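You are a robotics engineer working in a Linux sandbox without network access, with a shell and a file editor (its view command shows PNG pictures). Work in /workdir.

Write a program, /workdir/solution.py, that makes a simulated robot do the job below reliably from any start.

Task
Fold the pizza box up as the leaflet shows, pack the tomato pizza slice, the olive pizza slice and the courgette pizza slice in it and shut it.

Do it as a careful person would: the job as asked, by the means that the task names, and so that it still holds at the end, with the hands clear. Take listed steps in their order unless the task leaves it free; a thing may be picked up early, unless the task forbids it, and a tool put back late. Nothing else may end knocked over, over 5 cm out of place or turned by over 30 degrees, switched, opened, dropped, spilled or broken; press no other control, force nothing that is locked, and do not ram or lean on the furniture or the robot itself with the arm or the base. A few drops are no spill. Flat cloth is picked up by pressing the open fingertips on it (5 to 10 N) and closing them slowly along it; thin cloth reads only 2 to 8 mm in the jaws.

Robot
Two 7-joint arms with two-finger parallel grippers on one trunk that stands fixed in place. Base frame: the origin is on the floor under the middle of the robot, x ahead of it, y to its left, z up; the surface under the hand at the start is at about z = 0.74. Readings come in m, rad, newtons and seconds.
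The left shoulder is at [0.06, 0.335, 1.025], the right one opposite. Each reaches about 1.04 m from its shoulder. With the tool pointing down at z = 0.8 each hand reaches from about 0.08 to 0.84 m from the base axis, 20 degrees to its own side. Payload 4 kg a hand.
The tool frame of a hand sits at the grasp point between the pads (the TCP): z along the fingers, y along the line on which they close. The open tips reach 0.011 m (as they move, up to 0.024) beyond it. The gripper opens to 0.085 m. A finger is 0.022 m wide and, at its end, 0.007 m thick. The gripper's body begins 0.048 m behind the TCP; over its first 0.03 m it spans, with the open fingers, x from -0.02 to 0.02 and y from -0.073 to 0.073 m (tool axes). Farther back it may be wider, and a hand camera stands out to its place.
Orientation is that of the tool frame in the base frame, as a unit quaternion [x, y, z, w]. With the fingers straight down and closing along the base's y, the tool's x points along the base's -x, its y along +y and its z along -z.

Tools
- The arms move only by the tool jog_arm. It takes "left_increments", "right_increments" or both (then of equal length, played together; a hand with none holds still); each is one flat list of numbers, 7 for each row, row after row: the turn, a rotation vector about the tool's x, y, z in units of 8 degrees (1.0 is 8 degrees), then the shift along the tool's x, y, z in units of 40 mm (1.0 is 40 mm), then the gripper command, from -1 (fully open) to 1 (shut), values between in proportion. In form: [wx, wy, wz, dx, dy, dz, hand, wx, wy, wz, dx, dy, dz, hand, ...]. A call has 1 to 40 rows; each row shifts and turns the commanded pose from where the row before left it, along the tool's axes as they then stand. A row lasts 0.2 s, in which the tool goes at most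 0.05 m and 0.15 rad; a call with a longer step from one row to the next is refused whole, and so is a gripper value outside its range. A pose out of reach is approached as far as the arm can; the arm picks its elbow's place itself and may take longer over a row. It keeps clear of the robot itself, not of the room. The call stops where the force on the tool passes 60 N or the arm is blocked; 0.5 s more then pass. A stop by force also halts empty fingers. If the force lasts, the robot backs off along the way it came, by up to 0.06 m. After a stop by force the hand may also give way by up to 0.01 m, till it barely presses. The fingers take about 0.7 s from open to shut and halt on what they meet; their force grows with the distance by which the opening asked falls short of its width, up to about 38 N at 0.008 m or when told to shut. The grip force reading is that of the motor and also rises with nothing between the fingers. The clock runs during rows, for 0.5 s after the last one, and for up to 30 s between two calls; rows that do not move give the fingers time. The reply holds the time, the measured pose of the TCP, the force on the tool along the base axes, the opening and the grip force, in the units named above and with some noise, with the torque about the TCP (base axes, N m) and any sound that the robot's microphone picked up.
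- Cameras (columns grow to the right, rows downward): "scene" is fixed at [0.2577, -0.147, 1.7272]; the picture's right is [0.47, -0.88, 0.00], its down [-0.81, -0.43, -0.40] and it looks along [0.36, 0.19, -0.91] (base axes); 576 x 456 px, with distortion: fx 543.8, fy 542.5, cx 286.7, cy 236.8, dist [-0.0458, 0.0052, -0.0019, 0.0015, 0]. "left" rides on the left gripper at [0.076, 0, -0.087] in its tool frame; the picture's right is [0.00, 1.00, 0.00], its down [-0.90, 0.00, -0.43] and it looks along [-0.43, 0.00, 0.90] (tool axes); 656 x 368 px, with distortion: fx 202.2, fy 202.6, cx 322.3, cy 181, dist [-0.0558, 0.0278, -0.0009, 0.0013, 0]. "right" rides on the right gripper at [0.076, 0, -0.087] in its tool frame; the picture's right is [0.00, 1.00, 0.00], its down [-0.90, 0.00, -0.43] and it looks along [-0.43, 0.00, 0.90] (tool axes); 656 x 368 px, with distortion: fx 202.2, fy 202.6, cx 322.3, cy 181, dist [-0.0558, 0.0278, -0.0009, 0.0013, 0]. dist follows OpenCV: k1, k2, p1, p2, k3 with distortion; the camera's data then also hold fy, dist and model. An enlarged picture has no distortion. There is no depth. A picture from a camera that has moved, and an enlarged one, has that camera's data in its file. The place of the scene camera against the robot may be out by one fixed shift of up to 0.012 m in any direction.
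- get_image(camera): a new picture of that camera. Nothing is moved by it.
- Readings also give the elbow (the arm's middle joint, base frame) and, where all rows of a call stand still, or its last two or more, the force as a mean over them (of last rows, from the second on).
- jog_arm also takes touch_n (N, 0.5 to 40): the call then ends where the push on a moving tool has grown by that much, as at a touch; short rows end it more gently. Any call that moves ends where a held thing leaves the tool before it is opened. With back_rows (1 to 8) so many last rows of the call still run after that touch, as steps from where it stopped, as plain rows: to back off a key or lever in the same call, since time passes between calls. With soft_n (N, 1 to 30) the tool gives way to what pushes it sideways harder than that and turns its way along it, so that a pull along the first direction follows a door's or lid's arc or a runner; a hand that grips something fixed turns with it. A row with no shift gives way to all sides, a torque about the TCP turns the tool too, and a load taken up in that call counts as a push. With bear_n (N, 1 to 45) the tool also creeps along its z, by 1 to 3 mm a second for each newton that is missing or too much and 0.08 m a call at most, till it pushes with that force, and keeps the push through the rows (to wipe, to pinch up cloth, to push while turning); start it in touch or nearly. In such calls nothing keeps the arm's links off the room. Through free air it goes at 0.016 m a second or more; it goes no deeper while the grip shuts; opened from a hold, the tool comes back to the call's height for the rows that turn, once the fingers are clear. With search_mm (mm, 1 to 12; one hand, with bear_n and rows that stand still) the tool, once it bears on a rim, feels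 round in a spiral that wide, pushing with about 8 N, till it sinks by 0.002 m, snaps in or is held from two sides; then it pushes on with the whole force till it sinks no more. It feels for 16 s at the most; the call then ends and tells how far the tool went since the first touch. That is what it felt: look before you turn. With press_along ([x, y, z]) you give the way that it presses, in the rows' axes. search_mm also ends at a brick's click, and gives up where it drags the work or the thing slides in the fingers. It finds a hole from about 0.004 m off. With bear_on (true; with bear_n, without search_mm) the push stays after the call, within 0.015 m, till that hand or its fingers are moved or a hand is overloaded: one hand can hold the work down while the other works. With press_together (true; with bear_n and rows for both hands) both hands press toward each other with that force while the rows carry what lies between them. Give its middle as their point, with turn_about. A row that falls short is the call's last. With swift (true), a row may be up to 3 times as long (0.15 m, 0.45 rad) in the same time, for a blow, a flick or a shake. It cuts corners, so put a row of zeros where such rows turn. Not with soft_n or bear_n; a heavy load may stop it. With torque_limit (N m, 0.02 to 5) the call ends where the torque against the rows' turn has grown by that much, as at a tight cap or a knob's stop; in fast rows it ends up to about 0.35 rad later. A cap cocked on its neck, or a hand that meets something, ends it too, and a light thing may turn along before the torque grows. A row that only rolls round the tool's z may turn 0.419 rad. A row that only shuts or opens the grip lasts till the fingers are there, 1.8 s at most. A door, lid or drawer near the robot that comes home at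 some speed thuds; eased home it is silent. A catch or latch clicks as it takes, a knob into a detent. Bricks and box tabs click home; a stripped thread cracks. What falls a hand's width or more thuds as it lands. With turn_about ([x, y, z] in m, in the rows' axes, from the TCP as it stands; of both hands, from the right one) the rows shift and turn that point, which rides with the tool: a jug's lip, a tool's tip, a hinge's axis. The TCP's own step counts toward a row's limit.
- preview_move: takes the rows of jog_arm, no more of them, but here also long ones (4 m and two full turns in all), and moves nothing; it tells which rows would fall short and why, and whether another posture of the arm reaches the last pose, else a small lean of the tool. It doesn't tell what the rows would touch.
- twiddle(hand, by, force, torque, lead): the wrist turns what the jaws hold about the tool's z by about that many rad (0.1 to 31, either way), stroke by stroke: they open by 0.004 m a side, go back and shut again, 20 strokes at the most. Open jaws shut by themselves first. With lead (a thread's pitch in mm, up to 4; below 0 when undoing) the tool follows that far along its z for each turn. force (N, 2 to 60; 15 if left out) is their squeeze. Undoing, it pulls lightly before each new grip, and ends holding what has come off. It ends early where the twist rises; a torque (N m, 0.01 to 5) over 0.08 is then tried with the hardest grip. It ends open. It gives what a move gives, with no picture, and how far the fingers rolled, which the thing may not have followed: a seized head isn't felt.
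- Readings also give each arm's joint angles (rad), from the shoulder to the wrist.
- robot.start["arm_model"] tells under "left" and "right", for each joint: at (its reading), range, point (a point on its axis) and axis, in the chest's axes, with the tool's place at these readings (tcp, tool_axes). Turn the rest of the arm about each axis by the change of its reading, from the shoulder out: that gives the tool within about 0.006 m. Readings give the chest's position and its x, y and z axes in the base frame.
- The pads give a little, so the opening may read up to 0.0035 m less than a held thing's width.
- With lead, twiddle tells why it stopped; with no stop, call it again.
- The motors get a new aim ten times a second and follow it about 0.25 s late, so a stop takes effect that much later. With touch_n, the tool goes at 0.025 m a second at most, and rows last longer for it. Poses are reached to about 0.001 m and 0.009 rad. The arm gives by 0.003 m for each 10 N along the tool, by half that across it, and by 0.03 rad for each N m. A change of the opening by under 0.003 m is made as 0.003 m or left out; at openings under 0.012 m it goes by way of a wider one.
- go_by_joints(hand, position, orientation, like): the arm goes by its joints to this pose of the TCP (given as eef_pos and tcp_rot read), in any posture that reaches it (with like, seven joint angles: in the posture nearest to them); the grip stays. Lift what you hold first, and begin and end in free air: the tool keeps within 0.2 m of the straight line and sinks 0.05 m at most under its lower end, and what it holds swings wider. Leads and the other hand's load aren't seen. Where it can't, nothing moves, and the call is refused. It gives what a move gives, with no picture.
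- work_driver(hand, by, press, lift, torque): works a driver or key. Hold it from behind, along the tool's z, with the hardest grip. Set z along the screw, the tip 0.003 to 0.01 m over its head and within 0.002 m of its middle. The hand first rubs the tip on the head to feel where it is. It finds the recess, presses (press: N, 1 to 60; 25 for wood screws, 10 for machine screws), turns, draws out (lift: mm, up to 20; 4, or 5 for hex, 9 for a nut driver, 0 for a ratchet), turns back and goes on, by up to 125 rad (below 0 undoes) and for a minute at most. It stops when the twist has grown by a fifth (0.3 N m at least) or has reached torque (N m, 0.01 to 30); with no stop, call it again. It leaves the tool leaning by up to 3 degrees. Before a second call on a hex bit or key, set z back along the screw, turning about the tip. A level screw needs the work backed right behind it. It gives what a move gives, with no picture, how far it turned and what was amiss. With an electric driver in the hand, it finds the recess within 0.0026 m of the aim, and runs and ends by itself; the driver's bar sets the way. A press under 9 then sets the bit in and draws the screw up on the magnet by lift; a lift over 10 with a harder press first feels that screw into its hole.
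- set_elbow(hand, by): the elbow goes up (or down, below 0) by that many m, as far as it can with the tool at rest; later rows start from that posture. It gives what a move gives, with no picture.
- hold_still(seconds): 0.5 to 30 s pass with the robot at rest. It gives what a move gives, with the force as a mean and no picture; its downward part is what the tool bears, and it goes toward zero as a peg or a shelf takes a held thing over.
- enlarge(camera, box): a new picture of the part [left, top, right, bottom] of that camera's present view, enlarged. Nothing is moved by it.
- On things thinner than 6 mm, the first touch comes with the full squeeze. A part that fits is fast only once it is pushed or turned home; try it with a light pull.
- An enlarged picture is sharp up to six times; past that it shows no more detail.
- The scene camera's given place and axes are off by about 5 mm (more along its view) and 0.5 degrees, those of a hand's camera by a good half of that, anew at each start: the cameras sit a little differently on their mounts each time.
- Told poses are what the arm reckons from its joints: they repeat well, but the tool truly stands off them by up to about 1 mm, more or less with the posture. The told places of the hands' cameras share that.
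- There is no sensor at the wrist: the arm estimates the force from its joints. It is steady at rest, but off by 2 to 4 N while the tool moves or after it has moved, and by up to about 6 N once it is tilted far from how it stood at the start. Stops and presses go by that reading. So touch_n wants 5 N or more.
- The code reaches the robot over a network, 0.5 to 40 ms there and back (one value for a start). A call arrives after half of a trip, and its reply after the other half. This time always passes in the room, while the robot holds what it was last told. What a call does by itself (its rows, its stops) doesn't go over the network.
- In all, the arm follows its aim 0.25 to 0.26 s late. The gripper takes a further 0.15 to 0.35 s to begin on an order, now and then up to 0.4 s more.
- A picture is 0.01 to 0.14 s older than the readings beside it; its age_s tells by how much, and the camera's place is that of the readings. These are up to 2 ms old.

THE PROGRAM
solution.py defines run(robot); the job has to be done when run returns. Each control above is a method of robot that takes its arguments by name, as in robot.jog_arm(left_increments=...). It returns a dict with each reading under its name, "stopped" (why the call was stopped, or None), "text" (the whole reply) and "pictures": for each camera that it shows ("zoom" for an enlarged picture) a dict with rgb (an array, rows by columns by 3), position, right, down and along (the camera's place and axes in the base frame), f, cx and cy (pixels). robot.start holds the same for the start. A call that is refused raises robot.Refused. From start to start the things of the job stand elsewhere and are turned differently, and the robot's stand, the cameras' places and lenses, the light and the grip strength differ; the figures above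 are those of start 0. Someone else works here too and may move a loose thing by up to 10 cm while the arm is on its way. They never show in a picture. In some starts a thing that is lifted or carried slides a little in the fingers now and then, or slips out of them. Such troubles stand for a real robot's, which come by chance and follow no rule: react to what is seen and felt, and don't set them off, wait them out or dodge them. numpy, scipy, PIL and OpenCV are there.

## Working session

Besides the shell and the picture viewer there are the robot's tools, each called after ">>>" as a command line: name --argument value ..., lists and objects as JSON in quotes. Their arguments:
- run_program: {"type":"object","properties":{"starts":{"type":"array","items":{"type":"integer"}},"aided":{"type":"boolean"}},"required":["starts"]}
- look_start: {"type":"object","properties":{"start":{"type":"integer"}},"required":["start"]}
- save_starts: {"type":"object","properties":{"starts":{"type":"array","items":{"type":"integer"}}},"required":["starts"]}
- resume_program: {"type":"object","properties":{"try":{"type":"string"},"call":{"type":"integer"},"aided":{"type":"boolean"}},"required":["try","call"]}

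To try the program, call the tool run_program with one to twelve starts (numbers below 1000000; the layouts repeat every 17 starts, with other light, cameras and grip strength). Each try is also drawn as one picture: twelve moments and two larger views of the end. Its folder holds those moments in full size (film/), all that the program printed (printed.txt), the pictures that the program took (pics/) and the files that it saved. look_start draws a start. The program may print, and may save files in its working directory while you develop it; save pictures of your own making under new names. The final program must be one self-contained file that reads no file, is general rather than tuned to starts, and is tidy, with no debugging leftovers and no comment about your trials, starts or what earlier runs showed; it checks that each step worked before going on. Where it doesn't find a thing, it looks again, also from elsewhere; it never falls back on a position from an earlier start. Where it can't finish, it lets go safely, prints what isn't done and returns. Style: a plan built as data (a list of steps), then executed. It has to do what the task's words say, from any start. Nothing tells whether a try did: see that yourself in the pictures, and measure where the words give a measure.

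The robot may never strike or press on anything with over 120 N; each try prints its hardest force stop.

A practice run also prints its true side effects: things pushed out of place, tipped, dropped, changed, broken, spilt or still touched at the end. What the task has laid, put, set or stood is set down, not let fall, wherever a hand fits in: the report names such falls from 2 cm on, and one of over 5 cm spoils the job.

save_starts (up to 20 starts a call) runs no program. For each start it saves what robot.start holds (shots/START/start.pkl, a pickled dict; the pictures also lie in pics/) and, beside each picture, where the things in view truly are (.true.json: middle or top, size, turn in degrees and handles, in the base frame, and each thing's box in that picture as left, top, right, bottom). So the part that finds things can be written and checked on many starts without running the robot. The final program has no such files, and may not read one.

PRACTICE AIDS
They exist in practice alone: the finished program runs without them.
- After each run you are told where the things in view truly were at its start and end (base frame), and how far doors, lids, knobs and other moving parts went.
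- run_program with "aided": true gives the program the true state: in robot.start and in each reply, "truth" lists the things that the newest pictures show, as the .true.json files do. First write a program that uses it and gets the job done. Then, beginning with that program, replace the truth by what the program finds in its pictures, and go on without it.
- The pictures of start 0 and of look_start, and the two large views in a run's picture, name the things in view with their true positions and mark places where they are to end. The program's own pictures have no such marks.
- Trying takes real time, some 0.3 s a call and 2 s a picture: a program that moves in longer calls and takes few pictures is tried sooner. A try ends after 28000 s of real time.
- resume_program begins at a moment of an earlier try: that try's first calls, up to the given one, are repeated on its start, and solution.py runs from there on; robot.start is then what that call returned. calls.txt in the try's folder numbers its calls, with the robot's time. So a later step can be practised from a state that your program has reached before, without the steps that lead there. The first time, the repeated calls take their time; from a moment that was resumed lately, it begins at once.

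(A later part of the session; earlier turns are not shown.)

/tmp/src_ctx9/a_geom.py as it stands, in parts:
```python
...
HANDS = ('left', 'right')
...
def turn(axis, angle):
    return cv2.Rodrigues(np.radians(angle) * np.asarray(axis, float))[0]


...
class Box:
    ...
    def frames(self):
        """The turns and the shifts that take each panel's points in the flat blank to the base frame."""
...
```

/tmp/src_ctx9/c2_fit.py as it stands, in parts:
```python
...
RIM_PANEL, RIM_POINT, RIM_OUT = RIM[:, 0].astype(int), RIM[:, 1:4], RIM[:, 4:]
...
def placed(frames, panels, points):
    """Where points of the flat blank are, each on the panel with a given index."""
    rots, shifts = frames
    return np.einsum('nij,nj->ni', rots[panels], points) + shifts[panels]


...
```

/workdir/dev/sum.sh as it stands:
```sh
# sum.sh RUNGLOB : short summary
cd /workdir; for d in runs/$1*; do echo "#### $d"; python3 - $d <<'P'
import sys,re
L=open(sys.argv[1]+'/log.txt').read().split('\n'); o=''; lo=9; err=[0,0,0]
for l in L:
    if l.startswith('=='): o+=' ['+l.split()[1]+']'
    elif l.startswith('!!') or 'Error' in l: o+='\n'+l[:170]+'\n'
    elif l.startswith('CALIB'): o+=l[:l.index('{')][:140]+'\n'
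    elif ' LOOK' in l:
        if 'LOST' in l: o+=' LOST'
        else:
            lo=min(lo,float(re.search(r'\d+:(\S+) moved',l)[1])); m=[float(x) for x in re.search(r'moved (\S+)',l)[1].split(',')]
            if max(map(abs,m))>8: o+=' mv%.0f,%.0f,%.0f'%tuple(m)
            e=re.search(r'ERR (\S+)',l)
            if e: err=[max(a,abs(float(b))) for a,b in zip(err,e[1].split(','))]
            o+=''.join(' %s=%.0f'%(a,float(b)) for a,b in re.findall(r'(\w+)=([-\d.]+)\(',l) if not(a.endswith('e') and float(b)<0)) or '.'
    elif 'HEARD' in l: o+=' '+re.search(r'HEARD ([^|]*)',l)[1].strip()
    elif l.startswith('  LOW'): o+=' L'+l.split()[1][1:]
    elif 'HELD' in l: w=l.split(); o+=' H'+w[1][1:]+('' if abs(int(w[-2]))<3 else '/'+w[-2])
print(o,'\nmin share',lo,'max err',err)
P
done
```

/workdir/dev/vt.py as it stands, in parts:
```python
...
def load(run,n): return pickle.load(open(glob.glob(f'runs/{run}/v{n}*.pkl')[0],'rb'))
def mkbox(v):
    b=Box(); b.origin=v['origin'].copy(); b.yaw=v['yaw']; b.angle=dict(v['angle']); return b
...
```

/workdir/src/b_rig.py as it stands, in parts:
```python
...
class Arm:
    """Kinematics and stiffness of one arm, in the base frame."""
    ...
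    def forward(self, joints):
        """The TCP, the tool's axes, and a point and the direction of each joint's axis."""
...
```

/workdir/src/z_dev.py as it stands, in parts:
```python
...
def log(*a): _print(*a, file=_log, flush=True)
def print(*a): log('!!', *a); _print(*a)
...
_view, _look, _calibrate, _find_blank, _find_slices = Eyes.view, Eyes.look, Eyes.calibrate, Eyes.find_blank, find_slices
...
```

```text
truly, at the start (base frame, m): pizza box middle [0.643, 0.27, 0.741], turned 4.0 degrees; tomato pizza slice middle [0.681, -0.099, 0.762], turned -112.0 degrees; pizza box inside top [0.643, 0.272, 0.743], turned 4.0 degrees; olive pizza slice middle [0.751, -0.133, 0.762], turned -118.0 degrees; courgette pizza slice middle [0.821, -0.166, 0.762], turned -119.0 degrees; pizza box left side middle [0.527, 0.262, 0.741], turned to 0.0 degrees (shut 90.0, open 0.0); pizza box left back ear middle [0.519, 0.368, 0.741], turned to 0.0 degrees (shut 90.0, open 0.0); pizza box left front ear middle [0.535, 0.155, 0.741], turned to -0.0 degrees (shut 90.0, open 0.0); pizza box left lid wing middle [0.522, 0.474, 0.741], turned to 0.0 degrees (shut 90.0, open 0.0); pizza box back wall middle [0.636, 0.377, 0.741], turned to -0.0 degrees (shut 90.0, open 0.0); pizza box front wall middle [0.651, 0.163, 0.741], turned to -0.0 degrees (shut 90.0, open 0.0); pizza box lid middle [0.628, 0.479, 0.741], turned to 0.0 degrees (shut 90.0, open 0.0); pizza box wall top middle [0.653, 0.134, 0.741], turned to -0.0 degrees (shut 90.0, open 0.0); pizza box inner wall middle [0.655, 0.106, 0.741], turned to -0.0 degrees (shut 90.0, open 0.0); pizza box right side middle [0.76, 0.279, 0.741], turned to 0.0 degrees (shut 90.0, open 0.0); pizza box right back ear middle [0.752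, 0.385, 0.741], turned to 0.0 degrees (shut 90.0, open 0.0)
truly, at the end (base frame, m): pizza box middle [0.547, 0.147, 0.741], turned 1.0 degrees; pizza box wall top middle [0.549, 0.068, 0.792], turned to 92.8 degrees (shut 90.0, open 0.0); pizza box back wall middle [0.546, 0.229, 0.767], turned to 87.5 degrees (shut 90.0, open 0.0); pizza box lid middle [0.547, 0.154, 0.792], turned to 92.6 degrees (shut 90.0, open 0.0); pizza box front wall middle [0.549, 0.065, 0.767], turned to 89.5 degrees (shut 90.0, open 0.0); pizza box lid flap middle [0.548, 0.077, 0.771], turned to 87.1 degrees (shut 90.0, open 0.0); pizza box inner wall middle [0.549, 0.072, 0.767], turned to 86.4 degrees (shut 90.0, open 0.0); pizza box left lid wing middle [0.461, 0.149, 0.773], turned to 92.7 degrees (shut 90.0, open 0.0); pizza box right side middle [0.638, 0.148, 0.767], turned to 91.0 degrees (shut 90.0, open 0.0); pizza box left side middle [0.456, 0.145, 0.767], turned to 89.8 degrees (shut 90.0, open 0.0); pizza board middle [0.751, -0.133, 0.746], turned -116.0 degrees; box leaflet middle [0.901, 0.228, 0.873], turned -87.0 degrees
truly, parts that move: pizza box left side turns from 90 (shut) to 0 (open) degrees: 0 at the start, 0 to 158.7 on the way, 89.8 at the end; pizza box left back ear turns from 90 (shut) to 0 (open) degrees: 0 at the start, -71.5 to 172 on the way, 89.4 at the end; pizza box left front ear turns from 90 (shut) to 0 (open) degrees: -0 at the start, -71.5 to 169.9 on the way, 89.6 at the end; pizza box left lid wing turns from 90 (shut) to 0 (open) degrees: 0 at the start, 0 to 156.9 on the way, 92.7 at the end; pizza box back wall turns from 90 (shut) to 0 (open) degrees: -0 at the start, -0.1 to 90.5 on the way, 87.5 at the end; pizza box front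 wall turns from 90 (shut) to 0 (open) degrees: -0 at the start, -0 to 90.7 on the way, 89.5 at the end; pizza box lid turns from 90 (shut) to 0 (open) degrees: 0 at the start, 0 to 92.6 on the way, 92.6 at the end; pizza box wall top turns from 90 (shut) to 0 (open) degrees: -0 at the start, -0 to 94.9 on the way, 92.8 at the end
lift the lid off the table: the box is not where it was
pack the olive slice: the slice has slipped in the fingers or out of them

start 2025: the program ran to its end; ended at 730 s after 358 calls; force stops 0; side effects: none; picture: runs/070_start2025/film.png
truly, at the start (base frame, m): pizza box middle [0.499, 0.014, 0.741], turned -8.0 degrees; tomato pizza slice middle [0.682, -0.266, 0.762], turned 130.0 degrees; pizza box inside top [0.499, 0.016, 0.743], turned -8.0 degrees; olive pizza slice middle [0.619, -0.312, 0.762], turned 124.0 degrees; courgette pizza slice middle [0.556, -0.358, 0.762], turned 123.0 degrees; pizza box back wall middle [0.514, 0.12, 0.741], turned to -0.0 degrees (shut 90.0, open 0.0); pizza box right back ear middle [0.629, 0.104, 0.741], turned to 0.0 degrees (shut 90.0, open 0.0); pizza box right side middle [0.615, -0.002, 0.741], turned to 0.0 degrees (shut 90.0, open 0.0); pizza box lid middle [0.527, 0.221, 0.741], turned to 0.0 degrees (shut 90.0, open 0.0); pizza board middle [0.619, -0.312, 0.746], turned 127.0 degrees; pizza box left back ear middle [0.398, 0.136, 0.741], turned to 0.0 degrees (shut 90.0, open 0.0); pizza box left side middle [0.383, 0.03, 0.741], turned to 0.0 degrees (shut 90.0, open 0.0); pizza box right lid wing middle [0.633, 0.21, 0.741], turned to 0.0 degrees (shut 90.0, open 0.0); pizza box front wall middle [0.485, -0.092, 0.741], turned to -0.0 degrees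 (shut 90.0, open 0.0); box leaflet middle [0.828, 0.087, 0.873], turned -101.0 degrees; pizza box right front ear middle [0.601, -0.108, 0.741], turned to -0.0 degrees (shut 90.0, open 0.0)
truly, at the end (base frame, m): pizza box middle [0.518, 0.118, 0.741], turned -2.0 degrees; pizza box wall top middle [0.515, 0.04, 0.792], turned to 92.7 degrees (shut 90.0, open 0.0); pizza box back wall middle [0.521, 0.201, 0.767], turned to 87.5 degrees (shut 90.0, open 0.0); pizza box lid middle [0.518, 0.125, 0.792], turned to 92.5 degrees (shut 90.0, open 0.0); pizza box front wall middle [0.515, 0.036, 0.767], turned to 89.5 degrees (shut 90.0, open 0.0); pizza box lid flap middle [0.515, 0.048, 0.771], turned to 87.2 degrees (shut 90.0, open 0.0); pizza box inner wall middle [0.515, 0.043, 0.767], turned to 86.5 degrees (shut 90.0, open 0.0); pizza box right lid wing middle [0.605, 0.119, 0.773], turned to 91.2 degrees (shut 90.0, open 0.0); pizza box left lid wing middle [0.432, 0.125, 0.773], turned to 92.4 degrees (shut 90.0, open 0.0); pizza box right side middle [0.609, 0.115, 0.767], turned to 91.1 degrees (shut 90.0, open 0.0); pizza box left side middle [0.427, 0.122, 0.767], turned to 89.9 degrees (shut 90.0, open 0.0); pizza board middle [0.619, -0.312, 0.746], turned 126.0 degrees; box leaflet middle [0.828, 0.087, 0.873], turned -101.0 degrees
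truly, parts that move: pizza box back wall turns from 90 (shut) to 0 (open) degrees: -0 at the start, -0.2 to 90.5 on the way, 87.5 at the end; pizza box right back ear turns from 90 (shut) to 0 (open) degrees: 0 at the start, -68.4 to 171.6 on the way, 89.5 at the end; pizza box right side turns from 90 (shut) to 0 (open) degrees: 0 at the start, 0 to 157.8 on the way, 91.1 at the end; pizza box lid turns from 90 (shut) to 0 (open) degrees: 0 at the start, 0 to 92.5 on the way, 92.5 at the end; pizza box left back ear turns from 90 (shut) to 0 (open) degrees: 0 at the start, -70.4 to 170.5 on the way, 89.5 at the end; pizza box left side turns from 90 (shut) to 0 (open) degrees: 0 at the start, 0 to 158.4 on the way, 89.9 at the end; pizza box right lid wing turns from 90 (shut) to 0 (open) degrees: 0 at the start, 0 to 154.7 on the way, 91.2 at the end; pizza box front wall turns from 90 (shut) to 0 (open) degrees: -0 at the start, -0 to 90.7 on the way, 89.5 at the end

start 2026: the program ran to its end; ended at 789 s after 399 calls; force stops 0; side effects: none; picture: runs/070_start2026/film.png
truly, at the start (base frame, m): pizza box middle [0.494, 0.223, 0.741], turned 25.0 degrees; tomato pizza slice middle [0.466, -0.178, 0.762], turned -35.0 degrees; pizza box inside top [0.493, 0.224, 0.743], turned 25.0 degrees; olive pizza slice middle [0.513, -0.116, 0.762], turned -41.0 degrees; courgette pizza slice middle [0.561, -0.054, 0.762], turned -41.0 degrees; pizza board middle [0.513, -0.116, 0.746], turned -38.0 degrees; pizza box front wall middle [0.538, 0.125, 0.741], turned to -0.0 degrees (shut 90.0, open 0.0); pizza box inner wall middle [0.562, 0.073, 0.741], turned to -0.0 degrees (shut 90.0, open 0.0); pizza box back wall middle [0.449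, 0.32, 0.741], turned to -0.0 degrees (shut 90.0, open 0.0); pizza box right side middle [0.6, 0.271, 0.741], turned to -0.0 degrees (shut 90.0, open 0.0); pizza box left side middle [0.387, 0.174, 0.741], turned to 0.0 degrees (shut 90.0, open 0.0); pizza box wall top middle [0.55, 0.099, 0.741], turned to -0.0 degrees (shut 90.0, open 0.0); pizza box left front ear middle [0.432, 0.076, 0.741], turned to -0.0 degrees (shut 90.0, open 0.0); pizza box right front ear middle [0.645, 0.174, 0.741], turned to -0.0 degrees (shut 90.0, open 0.0); pizza box right back ear middle [0.556, 0.368, 0.741], turned to 0.0 degrees (shut 90.0, open 0.0); pizza box left back ear middle [0.343, 0.271, 0.741], turned to 0.0 degrees (shut 90.0, open 0.0)
truly, at the end (base frame, m): pizza box wall top middle [0.519, 0.083, 0.792], turned to 93.1 degrees (shut 90.0, open 0.0); pizza box back wall middle [0.517, 0.244, 0.767], turned to 87.6 degrees (shut 90.0, open 0.0); pizza box lid middle [0.518, 0.169, 0.792], turned to 93.1 degrees (shut 90.0, open 0.0); pizza box front wall middle [0.519, 0.08, 0.767], turned to 89.5 degrees (shut 90.0, open 0.0); pizza box inner wall middle [0.519, 0.087, 0.767], turned to 86.1 degrees (shut 90.0, open 0.0); pizza board middle [0.513, -0.116, 0.746], turned -38.0 degrees; pizza box lid flap middle [0.518, 0.091, 0.77], turned to 86.6 degrees (shut 90.0, open 0.0); pizza box left lid wing middle [0.432, 0.165, 0.772], turned to 92.9 degrees (shut 90.0, open 0.0); pizza box right lid wing middle [0.604, 0.166, 0.772], turned to 92.9 degrees (shut 90.0, open 0.0); pizza box left side middle [0.426, 0.161, 0.767], turned to 89.8 degrees (shut 90.0, open 0.0); pizza box right side middle [0.609, 0.162, 0.767], turned to 90.6 degrees (shut 90.0, open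 0.0); box leaflet middle [0.811, 0.267, 0.873], turned -89.0 degrees; spinner board middle [0.575, -0.038, 0.466], turned -90.0 degrees
truly, parts that move: pizza box front wall turns from 90 (shut) to 0 (open) degrees: -0 at the start, -0.1 to 90.7 on the way, 89.5 at the end; pizza box inner wall turns from 90 (shut) to 0 (open) degrees: -0 at the start, -0 to 136 on the way, 86.1 at the end; pizza box back wall turns from 90 (shut) to 0 (open) degrees: -0 at the start, -0.3 to 90.5 on the way, 87.6 at the end; pizza box right side turns from 90 (shut) to 0 (open) degrees: -0 at the start, -0 to 158.3 on the way, 90.6 at the end; pizza box left side turns from 90 (shut) to 0 (open) degrees: 0 at the start, 0 to 158.6 on the way, 89.8 at the end; pizza box wall top turns from 90 (shut) to 0 (open) degrees: -0 at the start, -1.2 to 94.9 on the way, 93.1 at the end; pizza box left front ear turns from 90 (shut) to 0 (open) degrees: -0 at the start, -71.3 to 168 on the way, 89.6 at the end; pizza box right front ear turns from 90 (shut) to 0 (open) degrees: -0 at the start, -70 to 166 on the way, 89.6 at the end

start 2027: the program ran to its end; ended at 745 s after 378 calls; force stops 0; side effects: none; picture: runs/070_start2027/film.png
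truly, at the start (base frame, m): pizza box middle [0.591, 0.157, 0.741], turned -9.0 degrees; tomato pizza slice middle [0.511, -0.263, 0.762], turned -49.0 degrees; pizza box inside top [0.591, 0.159, 0.743], turned -9.0 degrees; olive pizza slice middle [0.573, -0.216, 0.762], turned -55.0 degrees; courgette pizza slice middle [0.634, -0.168, 0.762], turned -56.0 degrees; pizza box left side middle [0.475, 0.176, 0.741], turned to 0.0 degrees (shut 90.0, open 0.0); pizza box left back ear middle [0.492, 0.281, 0.741], turned to 0.0 degrees (shut 90.0, open 0.0); pizza box back wall middle [0.608, 0.263, 0.741], turned to -0.0 degrees (shut 90.0, open 0.0); pizza box left front ear middle [0.458, 0.07, 0.741], turned to -0.0 degrees (shut 90.0, open 0.0); pizza box front wall middle [0.574, 0.051, 0.741], turned to -0.0 degrees (shut 90.0, open 0.0); pizza box wall top middle [0.569, 0.023, 0.741], turned to -0.0 degrees (shut 90.0, open 0.0); pizza box left lid wing middle [0.519, 0.384, 0.741], turned to 0.0 degrees (shut 90.0, open 0.0); pizza box lid middle [0.624, 0.364, 0.741], turned to 0.0 degrees (shut 90.0, open 0.0); pizza box right side middle [0.706, 0.139, 0.741], turned to 0.0 degrees (shut 90.0, open 0.0); pizza box inner wall middle [0.565, -0.005, 0.741], turned to -0.0 degrees (shut 90.0, open 0.0); pizza board middle [0.573, -0.216, 0.746], turned -53.0 degrees
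truly, at the end (base frame, m): pizza box wall top middle [0.513, 0.067, 0.792], turned to 92.3 degrees (shut 90.0, open 0.0); pizza box back wall middle [0.512, 0.228, 0.767], turned to 87.5 degrees (shut 90.0, open 0.0); pizza box lid middle [0.513, 0.153, 0.793], turned to 92.2 degrees (shut 90.0, open 0.0); pizza box front wall middle [0.513, 0.064, 0.767], turned to 89.5 degrees (shut 90.0, open 0.0); pizza box lid flap middle [0.513, 0.075, 0.772], turned to 87.4 degrees (shut 90.0, open 0.0); pizza box inner wall middle [0.513, 0.071, 0.767], turned to 86.9 degrees (shut 90.0, open 0.0); pizza box left lid wing middle [0.427, 0.149, 0.773], turned to 93.3 degrees (shut 90.0, open 0.0); pizza box right lid wing middle [0.599, 0.15, 0.773], turned to 92.7 degrees (shut 90.0, open 0.0); pizza box left side middle [0.421, 0.145, 0.767], turned to 89.7 degrees (shut 90.0, open 0.0); pizza box right side middle [0.604, 0.146, 0.767], turned to 91.0 degrees (shut 90.0, open 0.0); pizza board middle [0.573, -0.216, 0.746], turned -53.0 degrees; box leaflet middle [0.886, 0.095, 0.873], turned -93.0 degrees
truly, parts that move: pizza box left side turns from 90 (shut) to 0 (open) degrees: 0 at the start, 0 to 158.7 on the way, 89.7 at the end; pizza box left back ear turns from 90 (shut) to 0 (open) degrees: 0 at the start, -71.4 to 172 on the way, 89.4 at the end; pizza box back wall turns from 90 (shut) to 0 (open) degrees: -0 at the start, -0.2 to 90.5 on the way, 87.5 at the end; pizza box left front ear turns from 90 (shut) to 0 (open) degrees: -0 at the start, -71.4 to 169.1 on the way, 89.6 at the end; pizza box front wall turns from 90 (shut) to 0 (open) degrees: -0 at the start, -0.1 to 90.7 on the way, 89.5 at the end; pizza box wall top turns from 90 (shut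) to 0 (open) degrees: -0 at the start, -0 to 94.1 on the way, 92.3 at the end; pizza box left lid wing turns from 90 (shut) to 0 (open) degrees: 0 at the start, 0 to 157.8 on the way, 93.3 at the end; pizza box lid turns from 90 (shut) to 0 (open) degrees: 0 at the start, 0 to 92.2 on the way, 92.2 at the end

start 2028: the program ran to its end; ended at 755 s after 382 calls; force stops 0; side effects: none; picture: runs/070_start2028/film.png
truly, at the start (base frame, m): pizza box middle [0.617, 0.17, 0.741], turned -30.0 degrees; tomato pizza slice middle [0.596, -0.093, 0.762], turned -169.0 degrees; pizza box inside top [0.618, 0.172, 0.743], turned -30.0 degrees; olive pizza slice middle [0.607, -0.17, 0.762], turned -175.0 degrees; courgette pizza slice middle [0.617, -0.247, 0.762], turned -176.0 degrees; pizza box left front ear middle [0.462, 0.135, 0.741], turned to -0.0 degrees (shut 90.0, open 0.0); pizza box front wall middle [0.564, 0.077, 0.741], turned to -0.0 degrees (shut 90.0, open 0.0); pizza box left side middle [0.515, 0.228, 0.741], turned to 0.0 degrees (shut 90.0, open 0.0); pizza box wall top middle [0.55, 0.052, 0.741], turned to -0.0 degrees (shut 90.0, open 0.0); pizza board middle [0.607, -0.17, 0.746], turned -172.0 degrees; pizza box inner wall middle [0.536, 0.027, 0.741], turned to -0.0 degrees (shut 90.0, open 0.0); pizza box left back ear middle [0.568, 0.321, 0.741], turned to 0.0 degrees (shut 90.0, open 0.0); pizza box right front ear middle [0.666, 0.019, 0.741], turned to -0.0 degrees (shut 90.0, open 0.0); pizza box back wall middle [0.67, 0.263, 0.741], turned to -0.0 degrees (shut 90.0, open 0.0); pizza box right side middle [0.719, 0.112, 0.741], turned to 0.0 degrees (shut 90.0, open 0.0); pizza box right back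 ear middle [0.772, 0.205, 0.741], turned to 0.0 degrees (shut 90.0, open 0.0)
truly, at the end (base frame, m): pizza box wall top middle [0.553, 0.073, 0.792], turned to 92.1 degrees (shut 90.0, open 0.0); pizza box back wall middle [0.552, 0.235, 0.767], turned to 87.6 degrees (shut 90.0, open 0.0); pizza box lid middle [0.552, 0.159, 0.792], turned to 93.1 degrees (shut 90.0, open 0.0); pizza box front wall middle [0.553, 0.07, 0.767], turned to 89.4 degrees (shut 90.0, open 0.0); pizza box inner wall middle [0.553, 0.077, 0.767], turned to 87.1 degrees (shut 90.0, open 0.0); pizza box lid flap middle [0.553, 0.082, 0.77], turned to 86.6 degrees (shut 90.0, open 0.0); pizza box right lid wing middle [0.638, 0.157, 0.772], turned to 92.7 degrees (shut 90.0, open 0.0); pizza box left lid wing middle [0.466, 0.155, 0.772], turned to 93.5 degrees (shut 90.0, open 0.0); pizza board middle [0.607, -0.17, 0.746], turned -172.0 degrees; pizza box right side middle [0.644, 0.152, 0.767], turned to 90.3 degrees (shut 90.0, open 0.0); pizza box left side middle [0.461, 0.151, 0.767], turned to 90.0 degrees (shut 90.0, open 0.0); box leaflet middle [0.948, 0.108, 0.873], turned -93.0 degrees
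truly, parts that move: pizza box left front ear turns from 90 (shut) to 0 (open) degrees: -0 at the start, -72.3 to 169.2 on the way, 89.6 at the end; pizza box front wall turns from 90 (shut) to 0 (open) degrees: -0 at the start, -0 to 90.7 on the way, 89.4 at the end; pizza box left side turns from 90 (shut) to 0 (open) degrees: 0 at the start, 0 to 158.9 on the way, 90 at the end; pizza box wall top turns from 90 (shut) to 0 (open) degrees: -0 at the start, -0 to 93.8 on the way, 92.1 at the end; pizza box inner wall turns from 90 (shut) to 0 (open) degrees: -0 at the start, -0 to 135.9 on the way, 87.1 at the end; pizza box left back ear turns from 90 (shut) to 0 (open) degrees: 0 at the start, -72.3 to 171.3 on the way, 89.5 at the end; pizza box right front ear turns from 90 (shut) to 0 (open) degrees: -0 at the start, -69.1 to 165.1 on the way, 89.6 at the end; pizza box back wall turns from 90 (shut) to 0 (open) degrees: -0 at the start, -0.2 to 90.5 on the way, 87.6 at the end

start 2029: the program ran to its end; ended at 715 s after 368 calls; force stops 0; side effects: none; picture: runs/070_start2029/film.png
truly, at the start (base frame, m): pizza box middle [0.602, 0.168, 0.741], turned 11.0 degrees; tomato pizza slice middle [0.692, -0.204, 0.762], turned 63.0 degrees; pizza box inside top [0.602, 0.17, 0.743], turned 11.0 degrees; olive pizza slice middle [0.625, -0.165, 0.762], turned 57.0 degrees; courgette pizza slice middle [0.557, -0.125, 0.762], turned 56.0 degrees; pizza board middle [0.625, -0.165, 0.746], turned 60.0 degrees; pizza box left back ear middle [0.467, 0.25, 0.741], turned to 0.0 degrees (shut 90.0, open 0.0); pizza box left side middle [0.487, 0.145, 0.741], turned to 0.0 degrees (shut 90.0, open 0.0); pizza box back wall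 middle [0.581, 0.274, 0.741], turned to -0.0 degrees (shut 90.0, open 0.0); pizza box left lid wing middle [0.456, 0.356, 0.741], turned to 0.0 degrees (shut 90.0, open 0.0); pizza box left front ear middle [0.509, 0.04, 0.741], turned to -0.0 degrees (shut 90.0, open 0.0); pizza box lid middle [0.561, 0.374, 0.741], turned to 0.0 degrees (shut 90.0, open 0.0); pizza box front wall middle [0.623, 0.063, 0.741], turned to -0.0 degrees (shut 90.0, open 0.0); pizza box right back ear middle [0.696, 0.296, 0.741], turned to 0.0 degrees (shut 90.0, open 0.0); pizza box right side middle [0.717, 0.191, 0.741], turned to 0.0 degrees (shut 90.0, open 0.0); pizza box wall top middle [0.629, 0.035, 0.741], turned to -0.0 degrees (shut 90.0, open 0.0)
truly, at the end (base frame, m): pizza box wall top middle [0.56, 0.073, 0.792], turned to 93.1 degrees (shut 90.0, open 0.0); pizza box back wall middle [0.56, 0.234, 0.767], turned to 87.6 degrees (shut 90.0, open 0.0); pizza box lid middle [0.56, 0.158, 0.792], turned to 92.9 degrees (shut 90.0, open 0.0); pizza box front wall middle [0.56, 0.069, 0.767], turned to 89.5 degrees (shut 90.0, open 0.0); pizza box inner wall middle [0.56, 0.076, 0.767], turned to 86.1 degrees (shut 90.0, open 0.0); pizza box lid flap middle [0.56, 0.081, 0.77], turned to 86.7 degrees (shut 90.0, open 0.0); pizza box left lid wing middle [0.474, 0.155, 0.772], turned to 93.9 degrees (shut 90.0, open 0.0); pizza box right lid wing middle [0.646, 0.156, 0.772], turned to 92.7 degrees (shut 90.0, open 0.0); pizza board middle [0.625, -0.165, 0.746], turned 60.0 degrees; pizza box right side middle [0.651, 0.152, 0.767], turned to 90.9 degrees (shut 90.0, open 0.0); pizza box left side middle [0.468, 0.151, 0.767], turned to 89.8 degrees (shut 90.0, open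 0.0); box leaflet middle [0.91, 0.2, 0.873], turned -81.0 degrees
truly, parts that move: pizza box left back ear turns from 90 (shut) to 0 (open) degrees: 0 at the start, -72.1 to 172 on the way, 89.5 at the end; pizza box left side turns from 90 (shut) to 0 (open) degrees: 0 at the start, 0 to 158.9 on the way, 89.8 at the end; pizza box back wall turns from 90 (shut) to 0 (open) degrees: -0 at the start, -0.2 to 90.5 on the way, 87.6 at the end; pizza box left lid wing turns from 90 (shut) to 0 (open) degrees: 0 at the start, 0 to 158.9 on the way, 93.9 at the end; pizza box left front ear turns from 90 (shut) to 0 (open) degrees: -0 at the start, -72.1 to 168.3 on the way, 89.6 at the end; pizza box lid turns from 90 (shut) to 0 (open) degrees: 0 at the start, 0 to 92.9 on the way, 92.9 at the end; pizza box front wall turns from 90 (shut) to 0 (open) degrees: -0 at the start, -0 to 90.7 on the way, 89.5 at the end; pizza box right back ear turns from 90 (shut) to 0 (open) degrees: 0 at the start, -68.6 to 172 on the way, 89.5 at the end
```

```bash
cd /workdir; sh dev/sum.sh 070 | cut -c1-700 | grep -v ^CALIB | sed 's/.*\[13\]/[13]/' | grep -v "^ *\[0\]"
```

```text
#### runs/070_start2018
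[13].. [14].. nw=94 [15].. fag=94 [16] flp=54 [17].. l=14 [18] bw=40 l=20 [19] L.82 H.97 H.85 H.79. [20] L.81 H.96 H.88 H.86. [21]. [22] L.67 H.96 H.87 H.84. [23]. bw=87 l=93 flp=86 
min share 0.67 max err [0, 0, 0]
#### runs/070_start2019
[13] [14].. nw=93 [15].. fag=92 [16] flp=50 [17].. l=12 [18] bw=41 l=18 [19] L.79 H.95 H.77 H.76. [20] L.74 H.96 H.88 H.86. [21]. [22] L.60 H.96 H.85 H.80. [23]. bw=88 l=93 flp=87 
min share 0.67 max err [0, 0, 0]
#### runs/070_start2020
[13]. mv2,15,-0. [14].. nw=94 [15].. fag=91 [16] flp=51 [17].. l=14 [18] bw=43 l=15 [19] L.81 H.93 H.93 H.90. [20] L.81 H.98 H.92 H.87. [21]. [22] L.68 H.95 H.91 H.91. [23]. bw=87 l=91 flp=86 
min share 0.69 max err [0, 0, 0]
#### runs/070_start2021
[13].. [14].. nw=93 [15].. fag=93 [16] flp=52 [17].. l=15 [18] bw=41 l=19 [19] L.81 H.96 H.83 H.76. [20] L.78 H.98 H.83/3 H.80/3 H.79/3. [21]. [22] L.65 H.94 H.76 H.71. [23]. bw=88 l=93 flp=87 
min share 0.7 max err [0, 0, 0]
#### runs/070_start2022
[13]. mv1,14,-0. [14].. nw=93 [15].. fag=90 [16] flp=51 [17].. l=14 [18] bw=43 l=17 [19] L.78 H.96 H.80 H.78. [20] L.80 H.99 H.85 H.84. [21]. [22] L.67 H.95 H.74 H.69. [23]. bw=86 l=93 flp=87 
min share 0.71 max err [0, 0, 0]
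#### runs/070_start2023
[13].. [14].. nw=93 [15].. fag=92 [16] flp=55 [17].. l=15 [18] bw=44 l=16 [19] L.81 H.97 H.75 H.67. [20] L.79 H.97 H.87 H.83. [21]. [22] L.67 H.94 H.69 H.64. [23]. bw=88 l=93 flp=87 
min share 0.7 max err [0, 0, 0]
#### runs/070_start2024
[13] [14].. nw=92 [15].. fag=92 [16] flp=51 [17] mv-29,-9,3.
!! lift the lid off the table: the box is not where it was
 l=-0 [1].... l=15 [18] bw=41 l=20 [19] L.80 H.96 H.94 H.90. [20] L.78 H.53/16
!! pack the olive slice: the slice has slipped in the fingers or out of them
. L.77 H.99 H.92 H.91. [21]. [22] L.61 H.84 H.84 H.77. [23]. bw=88 l=93 flp=87 
min share 0.61 max err [0, 0, 0]
#### runs/070_start2025
[13] [14].. nw=92 [15].. fag=91 [16] flp=52 [17].. l=12 [18] bw=42 l=17 [19] L.79 H.93 H.81 H.71. [20] L.73 H.96 H.84 H.78. [21]. [22] L.63 H.94 H.82 H.72. [23]. bw=88 l=93 flp=87 
min share 0.68 max err [0, 0, 0]
#### runs/070_start2026
[13]. mv0,15,0. [14].. nw=94 [15].. fag=92 [16] flp=54 [17].. l=15 [18] bw=42 l=19 [19] L.80 H.97 H.85 H.82 H.84. [20] L.76 H.98 H.92 H.91. [21]. [22] L.67 H.95 H.85 H.83 H.84. [23]. bw=88 l=93 flp=87 
min share 0.68 max err [0, 0, 0]
#### runs/070_start2027
[13].. [14].. nw=93 [15].. fag=90 [16] flp=51 [17].. l=13 [18] bw=43 l=16 [19] L.79 H.96 H.90 H.83. [20] L.77 H.98 H.89 H.83. [21]. [22] L.66 H.95 H.86 H.85. [23]. bw=88 l=93 flp=86 
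min share 0.69 max err [0, 0, 0]
#### runs/070_start2028
[13]. mv-1,10,-1. [14].. nw=94 [15].. fag=91 [16] flp=52 [17].. l=15 [18] bw=43 l=17 [19] L.81 H.97 H.97 H.87 H.82. [20] L.79 H.96 H.90 H.85. [21]. [22] L.64 H.94 H.85 H.83. [23]. bw=88 l=93 flp=87 
min share 0.72 max err [0, 0, 0]
#### runs/070_start2029
[13]. mv2,9,0. [14].. nw=96 [15].. fag=91 [16] flp=52 [17].. l=14 [18] bw=43 l=16 [19] L.80 H.96 H.88 H.88. [20] L.81 H.98 H.93 H.91. [21]. [22] L.68 H.96 H.87 H.84. [23]. bw=88 l=93 flp=87 
min share 0.68 max err [0, 0, 0]
```

```bash
cd /workdir; awk '/^== 17/{p=1} /^== 18/{p=0} /^== 20/{p=1} /^== 21/{p=0} p' runs/070_start2024/log.txt | cut -c1-170
```

```text
== 17 lift the lid off the table (call 224)
225 479s lift_lid:1424 go_b L | 
226 480s hold_down:1121 R e1,1,0 F-1,2,-1 | 
227 482s hold_down:1121 R | 
228 489s hold_down:1121 go_b R | 
229 491s hold_down:1121 R | 
231 LOOK  1.7s 576:0.70 moved -29.2,-9.3,3.3 
!! lift the lid off the table: the box is not where it was
232 496s run:1818 go_b L | 
233 504s run:1818 go_b R | 
234 505s run:1818 R | 
236 LOOK  0.9s 848:0.75 moved -0.4,0.6,0.0 l=-0.4(36:0.45) 
== 1 reslide
237 512s slide_box:1217 go_b L | 
238 513s slide_box:1217 go_b R | 
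239 514s slide_box:1217 R | 
241 LOOK  0.1s 436:0.72 moved -0.2,-1.9,-0.1 
242 516s slide_box:1220 L R | 
243 518s slide_box:1222 L e2,-0,4 F3,3,10 R e2,2,7 F-1,1,9 | 
244 521s slide_box:1229 L e-0,2,4 F-6,5,8 R e-2,4,7 F-5,3,9 | 
245 524s slide_box:1231 L R | 
247 LOOK  0.2s 468:0.67 moved -5.3,3.8,0.5 
248 526s lift_lid:1424 go_b L | 
249 534s hold_down:1121 go_b R | 
250 535s hold_down:1121 R | 
252 LOOK  1.9s 659:0.61 moved -0.0,-0.3,-0.3 
253 539s hold_down:1123 R | 
254 540s hold_down:1123 R o3.2/21.1 | 
255 542s hold_down:1123 R e2,2,13 F-2,-1,19 o3.2/20.6 | 
257 LOOK  0.1s 388:0.74 moved -0.7,1.6,-0.2 
258 548s lift_lid:1426 L e0,0,1 F-2,4,1 | 
259 551s lift_lid:1428 L | 
260 554s lift_lid:1429 L | 
262 LOOK  0.8s 664:0.73 moved 0.2,0.3,0.1 l=14.6(42:0.30) 
== 20 pack the olive slice (call 304)
305 630s hover_ove:1513 go_b R | 
SLICES oli@198,-282,12,-30 cou@270,-318,12,-30
307 632s pick_slic:1584 R | 
  LOW 0.78 best 0.78 at 1,-2,0
309 633s pick_slic:1589 R | 
310 634s pick_slic:1590 R | 
311 636s squeeze_g:1548 R o39.1/1.3 | 
312 638s squeeze_g:1549 hold R o39.1/0.8 | 
313 639s feels_sli:1539 hold R o39.1/0.9 | 
314 640s feels_sli:1539 hold R o39.1/1.0 | 
315 641s feels_sli:1539 hold R o39.1/1.6 | 
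316 642s feels_sli:1539 hold R o39.1/0.7 | 
318 643s carry:1566 R | 
  HELD 0.53 0.61 0.80 0.90 0.79 0.48 16 -1
320 644s feels_sli:1539 hold R | 
321 646s feels_sli:1539 hold R | 
322 646s feels_sli:1539 hold R | 
323 648s feels_sli:1539 hold R | 
324 649s release:1558 R | 
!! pack the olive slice: the slice has slipped in the fingers or out of them
325 650s run:1818 R | 
326 652s run:1818 go_b L | 
327 654s run:1818 go_b R | 
328 655s run:1818 R | 
330 LOOK  0.2s 690:0.78 moved 0.5,0.1,0.1 
SLICES tom@37,3,3,-0
331 658s spot_slic:1490 go_b R | 
SLICES oli@200,-281,12,-29 oli@270,-318,12,-30
333 661s hover_ove:1513 go_b R | 
SLICES oli@197,-283,12,-29 cou@270,-319,12,-30
335 662s pick_slic:1584 R | 
  LOW 0.77 best 0.77 at 0,0,0
337 664s pick_slic:1589 R | 
338 665s pick_slic:1590 R | 
339 667s squeeze_g:1548 R o38.8/1.6 | 
340 668s squeeze_g:1549 hold R o38.8/1.4 | 
341 670s feels_sli:1539 hold R o38.8/1.4 | 
342 670s feels_sli:1539 hold R o38.8/1.8 | 
343 672s feels_sli:1539 hold R o38.8/1.8 | 
344 672s feels_sli:1539 hold R o38.8/1.6 | 
346 674s carry:1566 R o38.8/1.3 | 
  HELD 0.99 0.90 0.63 0.50 0.37 0.29 0 0
348 677s carry:1566 R o38.8/1.0 | 
  HELD 0.92 0.85 0.60 0.50 0.35 0.30 0 -1
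350 679s carry:1566 R o38.8/1.1 | 
351 681s carry:1566 R o38.8/1.8 | 
352 682s carry:1566 R o38.8/1.1 | 
  HELD 0.91 0.83 0.60 0.49 0.36 0.28 0 0
354 684s carry:1566 R o38.8/1.1 | 
355 685s release:1558 R | 
356 686s pack_slic:1617 R | 
357 688s pack_slic:1618 R | 
359 LOOK  0.2s 686:0.78 moved -0.4,0.0,0.0 
SLICES oli@-40,4,3,-0 tom@37,4,3,-0
```

```bash
cd /workdir; cat dev/vt.py | head -20; cat > dev/gb.py <<'E'
"""gb.py RUNGLOB: lowest hand point on the joint-linear path of each go_by_joints"""
exec(open('/workdir/dev/vt.py').read())
H=np.array([(x,sy*y,z) for sy in (1,-1) for x,y,z in ((11,7,24),(-11,7,24),(20,63,-48),(-20,63,-48),(97,17,-87),(97,17,-122),(-60,15,-87))],float)
worst={}
for d in sorted(glob.glob(f'runs/{sys.argv[1]}*')):
    S=pickle.load(open(sorted(glob.glob(d+'/state*.pkl'))[0],'rb')); arms={h:Arm(S['start'],h) for h in HANDS}
    L={int(l.split()[0]):l for l in open(d+'/log.txt') if l[:1].isdigit() and 'LOOK' not in l}; step={}; cur=0
    for l in open(d+'/log.txt'):
        if l.startswith('=='): cur=int(l.split()[1])
        elif l[:1].isdigit(): step[int(l.split()[0])]=cur
    f=open(d+'/data.pkl','rb'); prev=None
    while True:
        try: n,w,r,aim,now=pickle.load(f)
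        except EOFError: break
        if prev and 'go_b' in L.get(n,''):
            h='left' if 'go_b L' in L[n] else 'right'; a,b=np.array(prev[h+'_joint angles']),np.array(r[h+'_joint angles'])
            zs=[]
            for t in np.linspace(0,1,25):
                tcp,rot,_,_=arms[h].forward(a+(b-a)*t); P=H@rot.T+tcp; zs.append(P[:,2].min()-740)
            k=(step[n],w[0].split(':')[0],h[0]); v=(round(min(zs)),round(zs[0]),round(zs[-1]),d[-4:],n,round(r['clock']-prev['clock'],1))
            worst.setdefault(k,[]).append(v)
        prev=r
for k,v in sorted(worst.items()):
    if min(v)[0]<95: print(k,len(v),sorted(v)[:2])
print([v for v in worst[(17,'hold_down','r')]])
E
python3 dev/gb.py 070
```

```text
import sys,glob,pickle,os,numpy as np,cv2,time
os.chdir('/workdir')
exec('\n'.join(open(f).read() for f in sorted(glob.glob('src/[a-d]*.py'))))
np.set_printoptions(precision=1,suppress=True,linewidth=220)
def files(run): return sorted(glob.glob(f'runs/{run}/v*.pkl'))
def load(run,n): return pickle.load(open(glob.glob(f'runs/{run}/v{n}*.pkl')[0],'rb'))
def mkbox(v):
    b=Box(); b.origin=v['origin'].copy(); b.yaw=v['yaw']; b.angle=dict(v['angle']); return b
def sensed(r,h): return Pose(np.array(r[f'{h}_eef_pos'])*1000,Rotation.from_quat(r[f'{h}_tcp_rot']).as_matrix(),r[f'{h}_opening']*1000)
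def mkviews(d,mounts):
    r=d['reading']
    return [View(d['pictures'][h],mounts[h]).hide_hands(sensed(r,h).gap,sensed(r,o)) for h,o in (('left','right'),('right','left')) if h in d['pictures']]
def short(n): return ''.join(w[0] for w in n.split()) if n not in ('flap','far wing') else n[:2]+n[-1]
def diff(b,t,lim=1.0):
    return f"{t.from_world(b.origin)[0]:+.1f},{t.from_world(b.origin)[1]:+.1f},{b.yaw-t.yaw:+.2f} "+' '.join(f'{short(n)}{b.angle[n]-t.angle[n]:+.1f}' for n in PANELS if abs(b.angle[n]-t.angle[n])>lim)
def show(box,view,s=1,reach=2.5):
    im=view.picture['rgb'][...,::-1].copy(); im[view.clear<.5]=im[view.clear<.5]*.6+(70,0,0)
    im=cv2.resize(im,None,fx=s,fy=s,interpolation=cv2.INTER_CUBIC); e=Edges(box,view,reach)
    for p,n,o,st,ol in zip(e.pixels,e.normals,e.offsets,e.strength,e.outline):
        q=tuple(np.int32(((p+.5)*s-.5)*16)); 
(10, 'slide_box', 'l') 1 [(94, 103, 112, '2026', 120, 10.9)]
(12, 'lock_fron', 'l') 12 [(94, 101, 125, '2022', 144, 7.6), (95, 103, 124, '2026', 161, 7.9)]
(12, 'lock_fron', 'r') 12 [(85, 129, 110, '2025', 126, 3.9), (90, 130, 110, '2028', 136, 3.6)]
(14, 'hold_down', 'r') 12 [(69, 134, 103, '2023', 180, 5.3), (70, 133, 103, '2021', 170, 5.0)]
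(15, 'hold_down', 'r') 12 [(91, 101, 104, '2025', 183, 2.1), (92, 102, 103, '2023', 203, 2.1)]
(17, 'hold_down', 'r') 12 [(33, 101, 149, '2021', 228, 8.2), (37, 100, 148, '2018', 238, 7.9)]
[(37, 100, 148, '2018', 238, 7.9), (57, 102, 150, '2019', 218, 7.7), (56, 104, 150, '2020', 232, 7.9), (33, 101, 149, '2021', 228, 8.2), (42, 101, 149, '2022', 238, 7.9), (50, 102, 149, '2023', 238, 8.2), (45, 102, 150, '2024', 228, 7.9), (50, 104, 149, '2025', 218, 8.3), (55, 103, 150, '2026', 255, 7.7), (51, 101, 149, '2027', 238, 8.1), (39, 104, 149, '2028', 238, 8.1), (42, 103, 149, '2029', 228, 7.9)]
```

```bash
cd /workdir; python3 - <<'E'
import json,glob
for n in range(17):
    T={}
    for f in glob.glob(f'shots/{n}/pics/*.true.json'):
        d=json.load(open(f)); d=d if isinstance(d,list) else d['things']; T.update({t['name']:t for t in d})
    l=T.get('box leaflet'); b=T['pizza box']; print(n,b['centre'],b['yaw'],l and {k:l[k] for k in ('centre','size','yaw')},[k for k in T if not k.startswith('pizza') and 'slice' not in k and k!='box leaflet'])
E
cat > dev/clr.py <<'E'
"""clr.py RUNGLOB: clearance of the hands from the leaflet (all calls) and from the box (go_by_joints paths)"""
exec(open('/workdir/dev/vt.py').read())
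import json
from scipy.spatial import cKDTree
H=np.array([(x,sy*y,z) for sy in (1,-1) for x,y,z in ((11,7,24),(-11,7,24),(11,14,0),(-11,14,0),(20,63,-48),(-20,63,-48),(97,17,-87),(97,17,-122),(60,17,-87),(-60,15,-87),(-60,15,-137),(30,30,-180),(-30,30,-180),(40,40,-260),(-40,40,-260))],float)
def cloud(b):
    fr=b.frames(); return placed(fr,RIM_PANEL,RIM_POINT)
WB,WL={},{}
for d in sorted(glob.glob(f'runs/{sys.argv[1]}*')):
    n0=int(d.split('start')[1])%17; T={}
    for f in glob.glob(f'shots/{n0}/pics/*.true.json'):
        j=json.load(open(f)); j=j if isinstance(j,list) else j['things']; T.update({t['name']:t for t in j})
    lf=T.get('box leaflet')
    S=pickle.load(open(sorted(glob.glob(d+'/state*.pkl'))[0],'rb')); arms={h:Arm(S['start'],h) for h in HANDS}
    L={int(l.split()[0]):l for l in open(d+'/log.txt') if l[:1].isdigit() and 'LOOK' not in l}; step={}; cur=0
    for l in open(d+'/log.txt'):
        if l.startswith('=='): cur=int(l.split()[1])
        elif l[:1].isdigit(): step[int(l.split()[0])]=cur
    B={int(os.path.basename(f)[1:4]):f for f in glob.glob(d+'/v*_look.pkl')}; cache={}
    f=open(d+'/data.pkl','rb'); prev=None
    while True:
        try: n,w,r,aim,now=pickle.load(f)
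        except EOFError: break
        for h in HANDS if prev else ():
            a,b=np.array(prev[h+'_joint angles']),np.array(r[h+'_joint angles'])
            if np.abs(a-b).max()<.01: continue
            gb='go_b' in L.get(n,''); P=[]
            for t in np.linspace(0,1,25) if gb else (1,):
                tcp,rot,_,_=arms[h].forward(a+(b-a)*t); P.append(H@rot.T+tcp)
            P=np.concatenate(P); k=(step[n],w[0].split(':')[0],h[0],'gb' if gb else '')
            if lf:
                q=(P-np.array(lf['centre'])*1000)@turn(Z,lf['yaw']); dist=np.linalg.norm(np.maximum(np.abs(q)-np.array(lf['size'])*500,0),axis=1).min()
                WL.setdefault(k,[]).append((round(dist),d[-4:]))
            m=[x for x in B if x<=n]
            if gb and m and step[n]!=12:
                if max(m) not in cache: cache[max(m)]=cKDTree(cloud(mkbox(pickle.load(open(B[max(m)],'rb'))['after'])))
                WB.setdefault(k,[]).append((round(cache[max(m)].query(P)[0].min()),d[-4:]))
        prev=r
print('box',*[(k,sorted(v)[:3]) for k,v in sorted(WB.items()) if min(v)[0]<50],sep='\n')
print('leaflet',*[(k,sorted(v)[:3]) for k,v in sorted(WL.items()) if min(v)[0]<40],sep='\n')
E
python3 dev/clr.py '0[67][08]_start20'
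```

```text
0 [0.581, 0.099, 0.741] -11.0 None []
1 [0.643, 0.27, 0.741] 4.0 None []
2 [0.499, 0.014, 0.741] -8.0 None []
3 [0.494, 0.223, 0.741] 25.0 None []
4 [0.591, 0.157, 0.741] -9.0 None []
5 [0.617, 0.17, 0.741] -30.0 None []
6 [0.602, 0.168, 0.741] 11.0 None []
7 [0.505, 0.241, 0.741] -1.0 None []
8 [0.538, 0.25, 0.741] -5.0 None []
9 [0.557, 0.192, 0.741] -17.0 None []
10 [0.489, 0.09, 0.741] -1.0 {'centre': [0.798, 0.1, 0.873], 'size': [0.42, 0.193, 0.265], 'yaw': -91.0} []
11 [0.589, 0.226, 0.741] 0.0 None []
12 [0.636, 0.193, 0.741] 19.0 None []
13 [0.511, 0.175, 0.741] 13.0 None []
14 [0.599, 0.178, 0.741] 3.0 None []
15 [0.567, 0.169, 0.741] 19.0 None []
16 [0.633, 0.184, 0.741] 6.0 None []
box
((13, 'slide_box', 'r', 'gb'), [(44, '2008'), (52, '2013'), (52, '2015')])
((14, 'hold_down', 'r', 'gb'), [(18, '2008'), (26, '2006'), (26, '2023')])
((17, 'hold_down', 'r', 'gb'), [(1, '2025'), (1, '2029'), (2, '2008')])
((17, 'run', 'r', 'gb'), [(43, '2007'), (84, '2024')])
leaflet
((3, 'fold_over', 'l', ''), [(0, '2016'), (0, '2016'), (16, '2016')])
((3, 'fold_side', 'l', ''), [(0, '2016'), (116, '2016')])
((3, 'lift_edge', 'l', ''), [(0, '2016'), (0, '2016'), (0, '2016')])
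((4, 'fold_ear', 'l', ''), [(0, '2016'), (57, '2016'), (79, '2016')])
((7, 'fold_ear', 'r', ''), [(14, '2016'), (102, '2016'), (116, '2016')])
((12, 'lock_fron', 'l', ''), [(18, '2016'), (18, '2016'), (19, '2016')])
((12, 'lock_fron', 'l', 'gb'), [(20, '2016')])
((15, 'fold_over', 'l', ''), [(15, '2016'), (21, '2016'), (21, '2016')])
((15, 'fold_wing', 'l', ''), [(20, '2016'), (162, '2016')])
((15, 'lift_edge', 'l', ''), [(0, '2016'), (12, '2016'), (12, '2016')])
((22, 'hover_ove', 'r', 'gb'), [(12, '2016')])
```

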